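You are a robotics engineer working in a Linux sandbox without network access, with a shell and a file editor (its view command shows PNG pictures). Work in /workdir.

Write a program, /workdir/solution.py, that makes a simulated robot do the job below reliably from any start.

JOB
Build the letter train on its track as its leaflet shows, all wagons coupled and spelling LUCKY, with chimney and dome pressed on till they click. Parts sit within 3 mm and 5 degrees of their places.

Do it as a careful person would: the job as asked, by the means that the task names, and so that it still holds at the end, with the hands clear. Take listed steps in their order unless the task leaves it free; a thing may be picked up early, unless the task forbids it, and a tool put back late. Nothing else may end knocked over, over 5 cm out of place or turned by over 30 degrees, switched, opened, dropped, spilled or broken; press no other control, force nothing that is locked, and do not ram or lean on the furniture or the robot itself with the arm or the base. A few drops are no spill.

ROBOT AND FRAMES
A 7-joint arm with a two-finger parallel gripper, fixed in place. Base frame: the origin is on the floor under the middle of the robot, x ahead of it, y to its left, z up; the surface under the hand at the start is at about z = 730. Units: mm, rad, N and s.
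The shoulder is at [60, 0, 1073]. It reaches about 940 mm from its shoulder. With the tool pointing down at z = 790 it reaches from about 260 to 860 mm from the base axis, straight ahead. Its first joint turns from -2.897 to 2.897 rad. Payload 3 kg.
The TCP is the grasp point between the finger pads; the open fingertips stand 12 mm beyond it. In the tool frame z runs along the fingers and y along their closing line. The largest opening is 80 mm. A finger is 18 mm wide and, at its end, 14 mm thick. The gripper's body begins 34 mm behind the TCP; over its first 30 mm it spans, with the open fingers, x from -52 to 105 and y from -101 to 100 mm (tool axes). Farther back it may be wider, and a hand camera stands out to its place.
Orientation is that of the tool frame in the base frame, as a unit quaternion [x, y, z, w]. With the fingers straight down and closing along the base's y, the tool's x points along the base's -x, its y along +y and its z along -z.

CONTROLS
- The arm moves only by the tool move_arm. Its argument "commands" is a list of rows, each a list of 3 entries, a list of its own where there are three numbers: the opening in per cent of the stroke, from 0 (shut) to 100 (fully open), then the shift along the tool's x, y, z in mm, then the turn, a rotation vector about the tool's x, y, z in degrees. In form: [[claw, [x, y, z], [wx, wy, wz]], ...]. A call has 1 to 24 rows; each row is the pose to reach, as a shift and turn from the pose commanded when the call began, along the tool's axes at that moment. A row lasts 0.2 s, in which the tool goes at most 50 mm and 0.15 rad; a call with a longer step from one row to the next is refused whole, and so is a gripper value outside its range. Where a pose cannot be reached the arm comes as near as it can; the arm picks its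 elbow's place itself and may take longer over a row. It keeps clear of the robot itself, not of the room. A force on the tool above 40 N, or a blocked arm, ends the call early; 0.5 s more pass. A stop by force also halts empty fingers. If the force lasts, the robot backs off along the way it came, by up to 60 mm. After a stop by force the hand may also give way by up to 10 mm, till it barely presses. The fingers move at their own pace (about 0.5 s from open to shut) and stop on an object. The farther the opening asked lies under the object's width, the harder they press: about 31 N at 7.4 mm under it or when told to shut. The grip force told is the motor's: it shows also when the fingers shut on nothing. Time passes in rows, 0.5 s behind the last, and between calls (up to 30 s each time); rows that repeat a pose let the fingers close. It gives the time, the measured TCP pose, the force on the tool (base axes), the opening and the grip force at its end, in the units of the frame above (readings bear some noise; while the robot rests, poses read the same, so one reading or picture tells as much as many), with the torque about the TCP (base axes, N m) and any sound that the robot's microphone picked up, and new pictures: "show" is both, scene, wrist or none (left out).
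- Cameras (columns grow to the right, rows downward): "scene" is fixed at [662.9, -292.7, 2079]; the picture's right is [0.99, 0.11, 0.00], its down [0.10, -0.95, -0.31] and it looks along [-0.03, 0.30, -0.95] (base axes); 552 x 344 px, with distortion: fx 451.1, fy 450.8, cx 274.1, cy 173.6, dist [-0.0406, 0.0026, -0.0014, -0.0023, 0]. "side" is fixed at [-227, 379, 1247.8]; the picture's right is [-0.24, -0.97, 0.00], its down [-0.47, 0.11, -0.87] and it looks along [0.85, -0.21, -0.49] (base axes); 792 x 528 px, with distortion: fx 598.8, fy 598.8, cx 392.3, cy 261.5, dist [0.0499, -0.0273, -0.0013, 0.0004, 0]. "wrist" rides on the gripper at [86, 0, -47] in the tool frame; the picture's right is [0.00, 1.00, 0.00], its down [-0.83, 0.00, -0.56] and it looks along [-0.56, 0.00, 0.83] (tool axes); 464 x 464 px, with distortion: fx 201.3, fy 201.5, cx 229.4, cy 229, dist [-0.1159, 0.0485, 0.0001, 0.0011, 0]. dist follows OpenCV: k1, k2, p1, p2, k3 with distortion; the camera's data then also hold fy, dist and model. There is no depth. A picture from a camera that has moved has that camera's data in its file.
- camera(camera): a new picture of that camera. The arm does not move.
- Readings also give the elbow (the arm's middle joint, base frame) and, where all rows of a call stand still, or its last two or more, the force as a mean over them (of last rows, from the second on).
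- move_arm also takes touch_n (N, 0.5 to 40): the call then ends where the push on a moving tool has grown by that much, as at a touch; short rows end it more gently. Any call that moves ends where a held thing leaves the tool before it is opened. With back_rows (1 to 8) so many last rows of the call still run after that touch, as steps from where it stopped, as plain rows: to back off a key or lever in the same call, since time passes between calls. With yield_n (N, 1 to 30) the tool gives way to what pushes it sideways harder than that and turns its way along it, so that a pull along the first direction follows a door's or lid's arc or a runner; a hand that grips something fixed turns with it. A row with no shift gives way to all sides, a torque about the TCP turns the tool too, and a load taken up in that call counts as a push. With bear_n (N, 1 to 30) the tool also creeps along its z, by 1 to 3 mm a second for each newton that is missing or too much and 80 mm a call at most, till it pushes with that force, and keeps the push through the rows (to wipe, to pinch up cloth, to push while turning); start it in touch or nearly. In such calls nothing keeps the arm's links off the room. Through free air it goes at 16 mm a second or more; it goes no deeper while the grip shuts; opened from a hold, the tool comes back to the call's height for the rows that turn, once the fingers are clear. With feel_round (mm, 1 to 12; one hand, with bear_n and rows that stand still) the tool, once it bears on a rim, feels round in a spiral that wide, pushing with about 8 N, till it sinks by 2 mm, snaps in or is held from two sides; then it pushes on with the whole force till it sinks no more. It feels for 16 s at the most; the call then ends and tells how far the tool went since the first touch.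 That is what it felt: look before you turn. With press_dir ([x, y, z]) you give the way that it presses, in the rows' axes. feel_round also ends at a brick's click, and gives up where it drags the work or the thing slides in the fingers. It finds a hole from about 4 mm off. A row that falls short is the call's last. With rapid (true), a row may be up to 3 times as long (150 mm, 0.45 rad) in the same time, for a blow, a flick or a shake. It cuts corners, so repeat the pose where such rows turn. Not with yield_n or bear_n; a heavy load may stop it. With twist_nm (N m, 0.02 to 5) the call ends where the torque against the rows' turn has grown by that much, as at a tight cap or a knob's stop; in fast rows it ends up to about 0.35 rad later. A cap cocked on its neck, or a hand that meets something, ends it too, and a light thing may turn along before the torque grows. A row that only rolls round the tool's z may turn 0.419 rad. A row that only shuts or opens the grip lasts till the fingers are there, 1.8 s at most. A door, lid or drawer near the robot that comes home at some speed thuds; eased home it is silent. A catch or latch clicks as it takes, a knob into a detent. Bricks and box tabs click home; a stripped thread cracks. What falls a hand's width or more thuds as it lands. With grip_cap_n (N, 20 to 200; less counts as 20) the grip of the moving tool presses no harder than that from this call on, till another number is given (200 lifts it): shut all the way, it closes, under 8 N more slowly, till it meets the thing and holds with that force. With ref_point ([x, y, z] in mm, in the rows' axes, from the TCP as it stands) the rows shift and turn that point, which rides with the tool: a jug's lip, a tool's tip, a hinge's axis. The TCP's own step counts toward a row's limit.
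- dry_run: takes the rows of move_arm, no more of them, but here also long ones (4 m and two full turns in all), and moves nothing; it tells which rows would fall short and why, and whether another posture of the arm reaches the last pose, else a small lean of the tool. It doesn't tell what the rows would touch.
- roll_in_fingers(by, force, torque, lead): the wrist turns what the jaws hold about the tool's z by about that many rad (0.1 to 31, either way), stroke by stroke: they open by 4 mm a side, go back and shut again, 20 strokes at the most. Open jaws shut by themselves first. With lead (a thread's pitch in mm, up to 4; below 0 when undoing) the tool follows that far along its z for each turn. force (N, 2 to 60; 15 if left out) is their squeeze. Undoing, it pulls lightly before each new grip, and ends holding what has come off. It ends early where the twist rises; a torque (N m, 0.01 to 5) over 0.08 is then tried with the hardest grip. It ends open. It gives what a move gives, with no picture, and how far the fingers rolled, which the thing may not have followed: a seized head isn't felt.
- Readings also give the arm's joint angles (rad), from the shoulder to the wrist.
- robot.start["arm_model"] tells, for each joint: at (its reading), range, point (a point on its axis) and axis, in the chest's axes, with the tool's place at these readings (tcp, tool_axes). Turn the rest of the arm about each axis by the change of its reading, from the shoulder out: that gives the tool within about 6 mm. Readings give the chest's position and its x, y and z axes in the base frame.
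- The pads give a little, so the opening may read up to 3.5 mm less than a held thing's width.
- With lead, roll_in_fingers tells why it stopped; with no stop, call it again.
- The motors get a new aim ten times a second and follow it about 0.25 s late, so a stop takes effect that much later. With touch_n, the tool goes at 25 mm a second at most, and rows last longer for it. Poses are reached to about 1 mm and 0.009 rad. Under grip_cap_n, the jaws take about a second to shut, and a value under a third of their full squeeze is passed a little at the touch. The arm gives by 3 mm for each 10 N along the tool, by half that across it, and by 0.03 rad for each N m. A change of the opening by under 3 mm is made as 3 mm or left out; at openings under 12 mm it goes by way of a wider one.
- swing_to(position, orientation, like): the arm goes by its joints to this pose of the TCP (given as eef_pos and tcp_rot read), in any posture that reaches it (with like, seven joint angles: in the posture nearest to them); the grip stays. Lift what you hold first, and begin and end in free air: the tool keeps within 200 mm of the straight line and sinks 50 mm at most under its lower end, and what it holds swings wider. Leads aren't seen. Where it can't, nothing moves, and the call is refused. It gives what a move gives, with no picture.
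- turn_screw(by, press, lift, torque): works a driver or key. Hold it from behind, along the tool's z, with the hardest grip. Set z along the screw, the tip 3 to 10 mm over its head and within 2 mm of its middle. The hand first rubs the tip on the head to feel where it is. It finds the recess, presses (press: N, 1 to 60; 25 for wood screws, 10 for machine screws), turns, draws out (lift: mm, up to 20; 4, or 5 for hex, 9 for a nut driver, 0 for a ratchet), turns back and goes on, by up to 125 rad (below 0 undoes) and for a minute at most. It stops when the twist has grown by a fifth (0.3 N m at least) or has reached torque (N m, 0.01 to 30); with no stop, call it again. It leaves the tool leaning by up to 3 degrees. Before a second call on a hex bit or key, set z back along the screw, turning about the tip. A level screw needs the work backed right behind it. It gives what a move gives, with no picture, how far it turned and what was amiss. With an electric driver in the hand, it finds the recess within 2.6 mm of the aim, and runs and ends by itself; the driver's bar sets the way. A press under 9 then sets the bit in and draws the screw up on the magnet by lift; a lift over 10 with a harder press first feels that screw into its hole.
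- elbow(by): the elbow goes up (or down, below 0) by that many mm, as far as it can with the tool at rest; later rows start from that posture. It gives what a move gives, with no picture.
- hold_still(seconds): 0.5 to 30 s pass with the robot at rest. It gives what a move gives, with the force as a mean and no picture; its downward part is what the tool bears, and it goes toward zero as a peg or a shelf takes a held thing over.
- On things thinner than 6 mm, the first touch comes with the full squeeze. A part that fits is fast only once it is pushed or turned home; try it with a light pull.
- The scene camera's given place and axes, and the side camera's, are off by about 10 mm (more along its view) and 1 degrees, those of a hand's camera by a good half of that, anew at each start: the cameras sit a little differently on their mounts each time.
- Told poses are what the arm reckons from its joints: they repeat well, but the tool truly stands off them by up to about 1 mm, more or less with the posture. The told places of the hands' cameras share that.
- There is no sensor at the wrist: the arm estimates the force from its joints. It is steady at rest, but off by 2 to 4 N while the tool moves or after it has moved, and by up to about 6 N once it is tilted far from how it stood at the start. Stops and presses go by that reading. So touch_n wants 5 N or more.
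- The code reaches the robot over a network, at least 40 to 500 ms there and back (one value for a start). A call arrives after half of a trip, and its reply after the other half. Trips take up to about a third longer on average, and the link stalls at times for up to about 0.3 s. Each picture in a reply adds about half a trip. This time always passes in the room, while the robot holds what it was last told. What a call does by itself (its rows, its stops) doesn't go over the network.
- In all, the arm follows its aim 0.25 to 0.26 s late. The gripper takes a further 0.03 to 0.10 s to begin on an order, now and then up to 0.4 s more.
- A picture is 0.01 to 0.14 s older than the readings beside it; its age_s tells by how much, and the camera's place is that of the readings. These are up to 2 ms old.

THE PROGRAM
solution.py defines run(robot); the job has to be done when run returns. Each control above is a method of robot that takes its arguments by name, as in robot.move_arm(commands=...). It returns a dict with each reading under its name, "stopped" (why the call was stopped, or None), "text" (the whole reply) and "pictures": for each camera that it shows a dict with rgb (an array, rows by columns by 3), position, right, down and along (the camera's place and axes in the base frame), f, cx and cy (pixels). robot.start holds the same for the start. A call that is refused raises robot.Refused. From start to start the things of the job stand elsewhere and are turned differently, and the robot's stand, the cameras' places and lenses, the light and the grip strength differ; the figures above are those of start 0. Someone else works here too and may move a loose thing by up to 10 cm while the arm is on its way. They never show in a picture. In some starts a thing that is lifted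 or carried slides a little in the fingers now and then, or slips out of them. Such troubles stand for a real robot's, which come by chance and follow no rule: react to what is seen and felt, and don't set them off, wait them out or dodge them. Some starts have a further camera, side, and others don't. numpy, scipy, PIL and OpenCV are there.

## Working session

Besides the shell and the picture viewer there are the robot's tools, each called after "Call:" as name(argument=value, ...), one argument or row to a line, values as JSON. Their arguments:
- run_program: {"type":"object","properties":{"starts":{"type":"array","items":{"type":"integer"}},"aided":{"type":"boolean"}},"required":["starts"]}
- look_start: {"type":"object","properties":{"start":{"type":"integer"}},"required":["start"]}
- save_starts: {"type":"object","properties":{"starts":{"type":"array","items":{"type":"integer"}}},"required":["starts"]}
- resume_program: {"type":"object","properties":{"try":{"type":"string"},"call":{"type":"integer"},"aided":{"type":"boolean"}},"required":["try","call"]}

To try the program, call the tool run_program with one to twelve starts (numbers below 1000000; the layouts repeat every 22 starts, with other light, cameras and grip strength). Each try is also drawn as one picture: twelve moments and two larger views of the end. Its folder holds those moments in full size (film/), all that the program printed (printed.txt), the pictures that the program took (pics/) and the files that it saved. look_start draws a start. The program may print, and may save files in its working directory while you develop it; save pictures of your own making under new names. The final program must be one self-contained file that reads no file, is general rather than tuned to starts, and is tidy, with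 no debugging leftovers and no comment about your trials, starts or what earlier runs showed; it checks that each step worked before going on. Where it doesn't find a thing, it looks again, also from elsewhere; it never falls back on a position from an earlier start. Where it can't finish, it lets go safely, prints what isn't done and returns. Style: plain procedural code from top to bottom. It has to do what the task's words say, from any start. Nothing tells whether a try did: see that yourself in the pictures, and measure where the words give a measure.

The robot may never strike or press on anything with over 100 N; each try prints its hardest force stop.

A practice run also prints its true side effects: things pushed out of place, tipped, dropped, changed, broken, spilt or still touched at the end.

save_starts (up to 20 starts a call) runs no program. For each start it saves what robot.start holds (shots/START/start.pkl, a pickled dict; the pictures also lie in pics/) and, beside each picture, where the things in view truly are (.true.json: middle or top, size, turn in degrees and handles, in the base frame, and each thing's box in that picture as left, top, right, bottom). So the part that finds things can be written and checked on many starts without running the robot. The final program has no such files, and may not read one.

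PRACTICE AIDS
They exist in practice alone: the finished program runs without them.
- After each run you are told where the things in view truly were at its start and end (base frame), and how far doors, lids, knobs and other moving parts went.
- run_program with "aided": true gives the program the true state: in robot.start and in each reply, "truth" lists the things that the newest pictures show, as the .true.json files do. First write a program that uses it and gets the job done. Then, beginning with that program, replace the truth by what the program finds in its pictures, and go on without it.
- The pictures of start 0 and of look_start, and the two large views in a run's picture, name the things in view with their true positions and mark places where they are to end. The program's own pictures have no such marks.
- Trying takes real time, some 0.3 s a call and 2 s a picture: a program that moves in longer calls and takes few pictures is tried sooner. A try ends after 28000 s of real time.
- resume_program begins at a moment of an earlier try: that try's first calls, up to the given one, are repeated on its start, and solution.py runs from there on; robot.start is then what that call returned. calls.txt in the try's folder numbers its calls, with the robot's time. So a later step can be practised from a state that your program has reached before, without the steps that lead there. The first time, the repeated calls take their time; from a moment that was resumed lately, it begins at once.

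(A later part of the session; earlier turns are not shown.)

View /tmp/v.png

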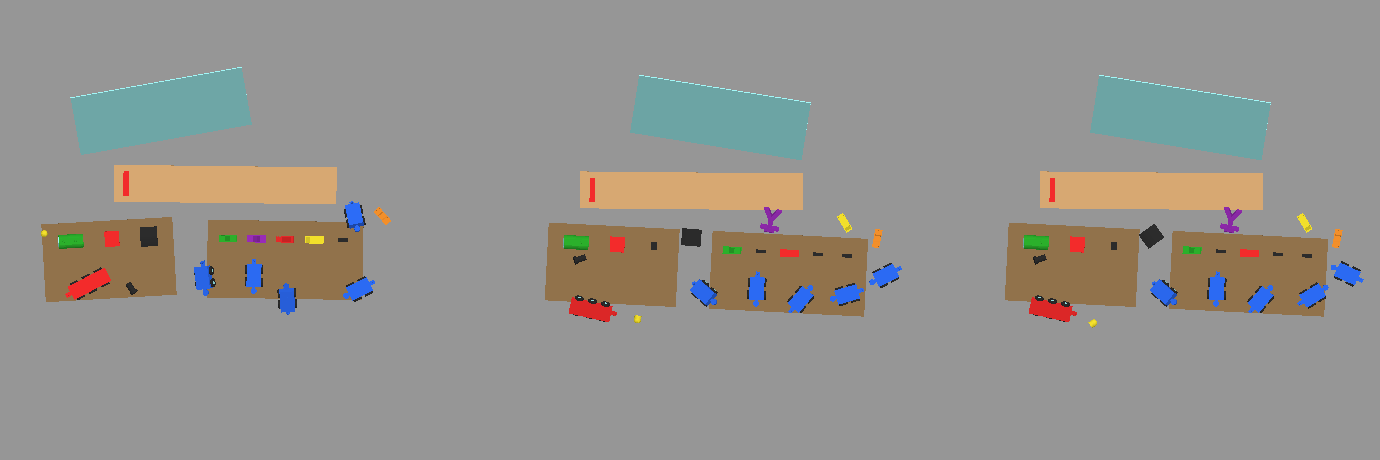

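```bash
cd /workdir; ls; wc -l src/*; cat src/h_track.py
```

```text
build.sh
dev
log.txt
pics
runs
shots
solution.py
src
start0
    89 src/a_head.py
   240 src/b_models.py
    38 src/c1_camera.py
   125 src/c2_colour.py
    93 src/c3_edges.py
   195 src/c4_find.py
   284 src/d_arm.py
   252 src/e_look.py
   299 src/f_plan.py
   289 src/g_work.py
   145 src/h_track.py
   233 src/i_job.py
  2282 total
# ---------------------------------------------------------------- moving the track

# Faces to push on: the middle of the top edge, the way of the push, the height of the floor, the opening.
TRACK_FACES = (((-235.3, 0, 44.9), -X, DECK + 8, 28), ((271.8, 0, DECK), -X, 4, 56),
               ((-248.4, 0, 44.9), X, DECK + 4, 28), ((257, 0, 32.7), X, DECK, 28), ((-271.8, 0, DECK), X, 4, 56))
# The buffer and the end stop, at the height to which the fingertips go down to pinch them.
TRACK_HANDLES = np.array([(-241.9, 0, DECK + 6), (262.8, 0, DECK + 1.5)])


def find_track(cell, track):
    """Finds the track anew, about where it is thought to be. False if the pictures don't bear it out."""
    views = [view for x in (-220, 220) for view in inspect(cell, apply(track.pose, (x, 0, DECK)), 190, 2)]
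    others = [thing for thing in placed(cell, track) if not thing.seated]
    guesses = level_poses(levelled(track.pose), np.arange(-120, 121, 15), np.arange(-60, 61, 15), np.arange(-12, 13, 4))
    poses = track.pose, find_flat(track.model, views, guesses, others)[0]
    fits = []
    for pose in poses:
        pose = refine(track.model, pose, views, others, LEVEL, (10, 8, 6, 4, 3, 2, 2))
        fits.append((edge_support(track.model, pose, views, others), pose))
    (_, share), pose = max(fits, key=lambda fit: fit[0])
    if share > .3:
        shift_track(cell, track, pose)
    return share > .3


def plan_push(cell, track, shift):
    """The best stroke of the fingertips' sides that pushes the track lengthwise, or None.

    The fingers are spread to keep it straight, and shut where the hand has to stand askew to find room.
    """
    way, along = unit(shift), track.pose[:3, :3] @ unit(shift)
    across, options = np.cross(Z, way), []
    maps = [map_heights(cell, 3, without) for without in ([], [track], [track] + riders_of(cell, track))]
    lean, tilt, spin = grid(np.arange(-45, 46, 7.5), np.arange(-30, 31, 10), np.arange(0, 360, 30)).T
    askew = (tilt != 0) | (spin % 180 != 0)
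    rotations = turn(way, tilt) @ turn(across, lean) @ np.c_[way, -across, -Z] @ turn(Z, spin)
    costs = np.abs(lean) / 15 + (lean > 0) + np.abs(tilt) / 10 + 2 * askew + 2 * (spin % 90 != 0)
    for (edge, face_way, floor, spread), number in product(TRACK_FACES, np.argsort(costs)):
        if face_way @ way < .9:
            continue
        opening = 0 if askew[number] else spread
        points = hand_points(cell, opening)
        fingers = points[:2 * len(cell.hand.finger)] @ rotations[number].T
        height = floor + 2.5 - fingers[:, 2].min()
        tips = fingers[fingers[:, 2] + height < edge[2] + 3]
        place = (*edge[:2], height) - way * ((tips @ way).max() + 6) - across * (tips @ across).mean()
        start = track.pose @ frame(place, rotations[number])
        for share in (1, .5):
            tools = shifted(start, np.r_[0, 7, np.linspace(7, share * length(shift) + 6, 6)][:, None] * along)
            stages = zip(maps, np.split(tools, (1, 2)))
            if all(headroom(heights, poses, points).min() > 1.5 for heights, poses in stages):
                options.append(Bag(tools=tools[[0, -1]], opening=opening, cost=costs[number] + 8 * (1 - share)))
    if options:
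        joints, strain = solve_joints(cell.arm, np.vstack([option.tools for option in options]))
        totals = [option.cost for option in options] + np.maximum(strain[::2], strain[1::2])
        best = totals.argmin()
        return Bag(joints=joints[2 * best], **vars(options[best])) if np.isfinite(totals[best]) else None


def push_track(cell, track, shift):
    """Pushes the track, and finds it again. False if that couldn't be done."""
    push, along = plan_push(cell, track, shift), track.pose[:3, :3] @ unit(shift)
    if push is None or not travel(cell, shifted(push.tools[0], Z * 30), push.joints):
        return False
    start, end = push.tools
    set_opening(cell, push.opening)
    settle(cell, shifted(start, Z * 18), 0 * Z, .7)
    if glide(cell, start, 3, touch_n=7):
        glide(cell, shifted(start, 10 * along), 1)
        glide(cell, end, 3, touch_n=16)
        shift_track(cell, track, shifted(track.pose, along * max((cell.tool - start)[:3, 3] @ along - 7, 0)))
        glide(cell, shifted(cell.tool, -7 * along), 3)
    glide(cell, shifted(cell.tool, Z * 40), 8)
    return find_track(cell, track)


def plan_drag(cell, track, end, by):
    """How the fingers pinch the buffer or the end stop to swing that end of the track sideways, or None."""
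    handle, pivot = TRACK_HANDLES[end], frame(TRACK_HANDLES[1 - end])
    degrees = np.degrees(by / (handle[0] - pivot[0, 3])) * np.linspace(0, 1, 2 + int(abs(by) / 2))
    poses = track.pose @ pivot @ frame(rotation=turn(Z, degrees)) @ inverse(pivot)
    y, lean, spin = grid(np.arange(-20, 21, 10), np.arange(-45, 46, 2.5), (90, 270)).T
    tips = handle + np.c_[0 * y, y, 9 * np.abs(np.sin(np.radians(lean)))]
    grips = frame(tips, turn(X, lean) @ turn(Y, 180) @ turn(Z, spin)) @ frame(-12 * Z)
    heights, costs = map_heights(cell, 4, [track]), np.abs(lean) / 10 + np.abs(y) / 40
    for pose in poses[[-1, 0]]:
        joints, strain = solve_joints(cell.arm, pose @ grips)
        costs = costs + np.where(hand_room(cell, heights, pose @ grips, 26 + 0 * y) > 3, strain, np.inf)
    if np.isfinite(costs.min()):
        return Bag(tools=poses @ grips[costs.argmin()], joints=joints[costs.argmin()], result=poses[-1])


def drag_end(cell, track, end, by):
    """Drags one end of the empty track sideways, and finds the track again. False if that couldn't be done."""
    drag = plan_drag(cell, track, end, by)
    if drag is None or not travel(cell, shifted(drag.tools[0], Z * 35), drag.joints):
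        return False
    set_opening(cell, 26)
    settle(cell, shifted(drag.tools[0], Z * 22), 0 * Z, .7)
    if glide(cell, drag.tools[0], 3, touch_n=7):
        set_opening(cell, 0)
        if cell.width > 8 and follow(cell, drag.tools, touch_n=16):
            track.pose = drag.result
        set_opening(cell, 26)
    glide(cell, shifted(cell.tool, Z * 40), 8)
    return find_track(cell, track)


def needed_shift(cell, track):
    """The least shift of the track, in its own frame, that brings the whole train well within the arm's reach."""
    shifts = grid(np.arange(-240, 241, 10), np.arange(-40, 41, 5), [0])
    poses = track.pose @ frame(shifts)
    ends = apply(poses, [(-200, 0, 0), (212, 0, 0)])
    beyond = np.maximum(length((ends - cell.arm.shoulder)[..., :2]) - 800, 0)
    costs = beyond.sum(1) + np.abs(shifts) @ (.1, .6, 0) + 25 * (shifts != 0).sum(1)
    furniture = map_heights(cell, 10, [track] + parts_of(cell))
    costs[(headroom(furniture, poses, track.model.probes.points) < -5) & shifts.any(1)] = np.inf
    return shifts[costs.argmin()]


def in_the_way(cell, track, shift):
    """The loose parts that the track would meet."""
    low, high = track.model.low + np.minimum(shift, 0) - 10, track.model.high + np.maximum(shift, 0) + 10
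    loose = [part for part in parts_of(cell) if part.pose is not None and not part.seated]
    outlines = [apply(inverse(track.pose) @ part.pose, part.model.probes.points) for part in loose]
    return [part for part, points in zip(loose, outlines) if ((points > low) & (points < high))[:, :2].all(1).any()]


def move_track(cell, track, goal):
    """Brings the track to about that pose, after clearing its way. With a train on it, it is only moved lengthwise."""
    for _ in range(8):
        misses = (apply(inverse(track.pose) @ goal, TRACK_HANDLES) - TRACK_HANDLES) * (1, not riders_of(cell, track), 0)
        end = np.abs(misses[:, 1]).argmax()
        if abs(misses[end, 0]) < 12 and abs(misses[end, 1]) < 7:
            return
        for part in in_the_way(cell, track, misses[end]):
            put_aside(cell, part)
        if abs(misses[end, 0]) < 12:
            done = drag_end(cell, track, end, misses[end, 1])
        else:
            done = push_track(cell, track, misses[end] * X)
        if not done and not find_track(cell, track):
            return
```

```bash
cd /workdir; ./build.sh; cat build.sh; cat dev/q20.py; cat dev/q23.py; cat src/i_job.py
```

```text
#!/bin/sh
cd /workdir; cat src/*.py > solution.py
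for f in "$@"; do cat $f >> solution.py; done
python -c "compile(open('/workdir/solution.py').read(),'s','exec')"
from q2 import *
C=[make_cell(s) for s in range(22)]
def clash(cell,t):
    pts=apply(t.pose,t.model.probes.points)
    for o in placed(cell,t):
        if length(middle_of(o)-middle_of(t))<o.model.radius+t.model.radius+5:
            d=depth_outside(o.model,apply(inverse(o.pose),pts)).min()
            if d<(-1.5 if o.model.paint==BOARD else 4): return True
    return False
def synth(seed):
    R=np.random.default_rng(seed)
    while True:
        a,b,c=R.integers(22,size=3);cell=make_cell(a)
        lb=levelled(C[b].things[2].pose)@frame((*R.uniform(-20,20,2),0))
        ch=lb@inverse(levelled(cell.things[2].pose))
        for t in placed(cell): t.pose=ch@t.pose
        cell.bench=ch@cell.bench
        r=[length((middle_of(p)-cell.arm.shoulder)[:2]) for p in parts_of(cell) if p.pose is not None]
        e=length((apply(cell.things[0].pose,[(-240,0,0),(260,0,0)])-cell.arm.shoulder)[:,:2])
        if max(r)<900 and min(r)>300 and e.max()<970: break
    for p in parts_of(cell):
        if p.pose is None: continue
        low=apply(p.pose,p.model.corners)[:,2].min()
        flat=any(abs(p.pose[2,:3]@tw[:3,:3]@rs[2,:3])>.995 for rs in grips_of(p.model) and p.model.rests for tw in p.model.twins)
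        if not flat or TABLE+3<low<TABLE+14: continue
        keep=p.pose
        for _ in range(6):
            m=middle_of(p);p.pose=frame(m+(*R.uniform(-12,12,2),0))@frame(rotation=turn(Z,R.uniform(0,360)))@frame(-m)@keep
            on=[depth_outside(bd.model,apply(inverse(bd.pose),[[*middle_of(p)[:2],TABLE+8]]))[0]<-8 for bd in cell.things[1:3]]
            if not clash(cell,p) and any(on)==(low>TABLE+10) and length((middle_of(p)-cell.arm.shoulder)[:2])<900: break
            p.pose=keep
    return cell,(a,b)
if __name__=='__main__':
  for seed in range(int(sys.argv[1]),int(sys.argv[2])):
    cell,ab=synth(seed);t0=time.time();o=[]
    track=cell.things[0];home=track.pose;sh=needed_shift(cell,track)
    if sh.any():
        o.append(f'shift{sh[:2]}')
        for p in in_the_way(cell,track,sh): o.append('aside '+sim(cell,p,None))
        if abs(sh[0])>=12 and plan_push(cell,track,sh*X) is None: o.append('NOPUSH')
        else: track.pose=track.pose@frame(sh*X)
        if abs(sh[1])>=7 and any(plan_drag(cell,track,e,sh[1]) is None for e in (0,1)): o.append('NODRAG'+str([plan_drag(cell,track,e,sh[1]) is None for e in (0,1)]))
        else: track.pose=track.pose@frame(sh*Y)
    for part in list_steps(cell):
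        seat=part.seat
        if part.name=='wagon': take_easiest(cell,part)
        txt=sim(cell,part,seat)
        if 'FAIL' in txt or 'BLIND' in txt or txt.count('>')>2: o.append(txt)
        part.pose=seat.base.pose@seat.offset
        if part.model.round and plan_press(cell,part) is None: o.append(part.name+' NOPRESS')
        part.seated=True
    if gap(home,track.pose)[0]>45 and plan_push(cell,track,-sh*X) is None: o.append('NOBACK')
    print(seed,*ab,round(time.time()-t0),'s',' '.join(o),flush=True)
from q20 import *
from rv import render
ims=[]
for a in sys.argv[1:]:
    cell,ab=synth(int(a));track=cell.things[0];sh=needed_shift(cell,track)
    print(a,'shift',sh,'track in lb',D(cell.things[2].pose,track.pose))
    out=[]
    for part in list_steps(cell):
        maps=map_room(cell,parts_of(cell) if 0 else [p for p in parts_of(cell) if not p.seated])
        c=rate_grips(cell,part.model,poses_of([part.seat]),grips_of(part.model),maps).costs[0]+part.model.grips.costs
        part.pose=part.seat.base.pose@part.seat.offset;part.seated=True
        out.append(f'{part.name} r{length((middle_of(part)-cell.arm.shoulder)[:2]):.0f} c{c.min():.0f}')
    print('  ',' | '.join(out))
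    cell,ab=synth(int(a));ims.append(render(cell,apply(cell.bench,(0,-100,0)),560,460))
cv2.imwrite('/tmp/v.png',np.hstack(ims[:3]))
# ---------------------------------------------------------------- the job

PATIENCE = 6000  # seconds, after which no further part is taken up


def roll_of(vehicle):
    """How far a vehicle stands behind its place on the track."""
    return apply(inverse(home_of(vehicle)), vehicle.pose[:3, 3])[0]


def sits(part, distance, degrees):
    """Whether a part is that near its seat, and coupled. A vehicle may have rolled a little: it is trued up later."""
    seat = part.seat
    relative = inverse(seat.base.pose @ seat.offset) @ part.pose
    if vehicle_of(part) is part:
        relative[0, 3] -= np.clip(roll_of(part), -5, 5)
    angle = gap(relative @ part.model.twins, np.eye(4))[1].min()
    if part.model.round:
        angle = np.degrees(np.arccos(min(relative[2, 2], 1))) / 3
    coupled = not seat.ahead or length(ring_miss(part.pose, seat.ahead)) < distance + 3
    return length(relative[:3, 3]) < distance and angle < degrees and coupled


def supported(part):
    """Whether what a part sits on and couples to is in place."""
    return all(other.seated for other in (part.seat.base, part.seat.ahead) if other and other.seat)


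def set_upright(part):
    """A part that sits is as upright and as high as its seat, whatever lean and height the pictures give it."""
    middle, seat = middle_of(part), part.seat.base.pose @ part.seat.offset
    swing = rotation_of(np.cross(part.pose[:3, 2], seat[:3, 2]))
    part.pose = frame(middle - swing @ middle, swing) @ part.pose
    part.pose[2, 3] = seat[2, 3]


def take_easiest(cell, wagon):
    """The wagons are alike: lets this one stand for the loose one that is easiest to bring to its seat."""
    def cost(other):
        pick, onward = direct_costs(cell, other, wagon.seat, map_room(cell, [other]))
        return min((pick.costs + other.model.grips.costs + onward).min(), 30 - 10 * np.isfinite(pick.costs).any())

    loose = [other for other in named(cell, "wagon") if other.pose is not None and not other.seated]
    easiest = min(loose, key=cost, default=wagon)
    wagon.pose, easiest.pose = easiest.pose, wagon.pose
    wagon.last_seen, easiest.last_seen = easiest.last_seen, wagon.last_seen


def fit_part(cell, part):
    """Brings a part to its seat and makes sure that it sits. False if the tries fail, or what it sits on has moved."""
    seat, place, presses, stuck, tries = part.seat, None, 0, 0, 0
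    cell.upset, cell.clicked = False, part.latched
    if part.name == "wagon" and supported(part) and (part.pose is None or not sits(part, 20, 180)):
        take_easiest(cell, part)
    for _ in range(14):
        if cell.upset or stuck == 4 or cell.reply["t"] > PATIENCE:
            break
        if part.pose is None and not look_for(cell, part) or not supported(part):
            break
        views = examine(cell, part, place is seat)
        if not views:
            continue
        if sits(part, 20, 180):
            follow_track(cell, views)
            if seat.base.seat:
                follow_vehicle(cell, vehicle_of(part), views)
            update(cell, seat.base, views, hold_of(seat.base))
        part.latched = part.model.round and cell.clicked and sits(part, 5.5, 180)
        part.seated = part.latched if part.model.round else sits(part, 2.2, 3.5)
        if part.seated:
            set_upright(part)
            break
        if part.model.round and sits(part, 5.5, 4) and presses < 3:
            press_home(cell, part)
            presses += 1
        elif tries == 2:
            break
        else:
            maps = map_room(cell, [part], stuck)
            plan = plan_move(cell, part, seat, maps)
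            others = blockers(cell, part, plan) if plan is None or plan.cost > 22 else []
            for other in others:
                put_aside(cell, other, middle_of(part))
            if plan and not others:
                cell.clicked, presses = False, 0
                place = move_part(cell, part, plan, maps)
                tries += place is seat
            else:
                stuck += 1
    return part.seated


def still_sits(cell, part, views):
    """Whether a seated part is still on its seat; where the views leave a doubt, close pictures decide.

    A tenon has next to no play, so a part that is seen nearly on its slot is in it.
    """
    for closer in (False, True, True):
        views = inspect(cell, middle_of(part), 105 + part.model.radius, 3) if closer else views
        if vehicle_of(part) is part:
            follow_vehicle(cell, part, views)
        else:
            part.pose = part.seat.base.pose @ part.seat.offset
        fit = refit(cell, part, views)
        if is_sound(fit):
            part.pose = fit.pose
            if sits(part, 2.7, 4.5) or part.model.tenon and closer and sits(part, 4, 6):
                set_upright(part)
                return True
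    return fit is None or fit.edges > .25 and not is_sound(fit) and not is_belied(fit)


def review(cell, track, steps):
    """Looks the train over. What no longer sits is marked, and what rests on it or hangs behind it is taken off.

    What carries a part that has clicked on can't be taken apart, and is left as it is.
    """
    find_track(cell, track)
    views = [view for x in (-180, -40, 80, 190) for view in inspect(cell, apply(track.pose, (x, 0, 60)), 180, 2)]
    resting = []
    for part in steps:
        if part.seated and not supported(part):
            part.seated = False
            resting.append(part)
        elif part.seated and not part.latched:
            part.askew = not still_sits(cell, part, views)
            part.seated = not part.askew or any(rider.latched for rider in riders_of(cell, part))
    for part in reversed(resting):
        put_aside(cell, part)


def true_up(cell, vehicles):
    """Draws a vehicle that has rolled off its place back by the nearest letter. False if there is no need or no way.

    The farther away that letter is, the more of the pull is lost in the play of the couplings.
    """
    errors = np.abs([roll_of(vehicle) for vehicle in vehicles])
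    couplings = np.abs(np.arange(len(vehicles)) - errors.argmax())
    for number in 1 + np.argsort(couplings[1:]):
        letter = riders_of(cell, vehicles[number])[0]
        if errors.max() > 1.6 + .4 * couplings[number] and errors[number] > .8:
            plan = plan_move(cell, letter, letter.seat, map_room(cell, [letter]))
            if plan and not plan.pick.twists and grasp(cell, letter, plan):
                draw_up(cell)
                if cell.held:
                    let_go(cell, plan.grip.openings[0])
                return True
    return False


def complete(cell, track, steps):
    """Fits the parts that don't sit yet and looks the train over, as long as that brings it on. True if it is whole."""
    reached = []
    while len(steps) not in reached and reached.count(max(reached, default=0)) < 4 and len(reached) < 12:
        for part in steps:
            if not part.seated and not fit_part(cell, part):
                break
        review(cell, track, steps)
        for _ in range(3):
            if not all(part.seated for part in steps) or not true_up(cell, steps[:6]):
                break
            review(cell, track, steps)
        reached.append(sum(part.seated for part in steps))
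        if cell.reply["t"] > PATIENCE:
            break
    return len(steps) in reached


def build(cell, steps):
    """Goes through the steps, with the track drawn within reach for as long as it takes."""
    track = named(cell, "track")[0]
    home = track.pose
    move_track(cell, track, home @ frame(needed_shift(cell, track)))
    whole = complete(cell, track, steps)
    if gap(home, track.pose)[0] > 45:
        move_track(cell, track, home)
        if whole:
            complete(cell, track, steps)
    for vehicle in steps[:6]:
        vehicle.askew |= vehicle.seated and abs(roll_of(vehicle)) > 3
    if gap(home, track.pose)[0] > 49:
        print("Not done: the track is not back in its place.")


def list_steps(cell):
    """The parts in the leaflet's order. Each gets its seat: what it sits on, where, and how far it is lowered in."""
    def one(name):
        return named(cell, name)[0]

    def step(part, base, x, z, entry, ahead=None):
        part.seat = make_place(base, frame((x, 0, z)), entry, ahead, proud=3.5 * part.model.round)
        return part

    track, chassis, boiler = one("track"), one("chassis"), one("boiler")
    wagons = sorted(named(cell, "wagon"),
                    key=lambda wagon: 999 if wagon.pose is None else apply(inverse(track.pose), middle_of(wagon))[0])
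    return [step(chassis, track, -180.7, 17.9, 4),
            *(step(wagon, track, -83.7 + 74 * number, 17.9, 8, ahead)
              for number, (ahead, wagon) in enumerate(zip([chassis] + wagons, wagons))),
            step(boiler, chassis, -20, 27.7, 10), step(one("cab"), chassis, 31, 27.7, 10),
            step(one("roof"), one("cab"), 0, 51.7, 8),
            step(one("chimney"), boiler, -18.2, 37.5, 5), step(one("dome"), boiler, 10.7, 37.5, 5),
            *(step(one(name), wagon, 0, 27.7, 10) for name, wagon in zip("LUCKY", wagons))]


def set_up(robot):
    models = make_models()
    names = ["track", "engine board", "letter board", "leaflet", "chassis", "cab", "L", "boiler", "K",
             *["wagon"] * 5, "Y", "C", "dome", "U", "roof", "chimney"]
    things = [Bag(name=name, model=models[name], pose=None, last_seen=None, doubtful=False,
                  seat=None, seated=False, latched=False, askew=False) for name in names]
    cell = Bag(robot=robot, arm=make_arm(robot.start), hand=make_hand(), models=models, things=things, table=TABLE,
               held=None, in_hand=None, gripped=None, opening=80, shunned=[], upset=False, clicked=False,
               mount=np.eye(4), white=np.zeros(2))
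    note(cell, robot.start)
    cell.lens = inverse(cell.tool) @ make_view(robot.start["pictures"]["wrist"]).told
    return cell


def run(robot):
    cell = set_up(robot)
    try:
        if survey(cell):
            build(cell, list_steps(cell))
        else:
            print("The track, the boards or the leaflet could not be found.")
    except robot.Refused as refusal:
        print("The robot refused a move:", refusal)
        if cell.held:
            set_down_anywhere(cell)
    glide(cell, shifted(cell.tool, Z * max(TABLE + 230 - cell.tool[2, 3], 1)))
    undone = [part.name for part in parts_of(cell) if part.askew or not part.seated]
    print("Not done: " + ", ".join(undone) if undone else "The train is built.")
```

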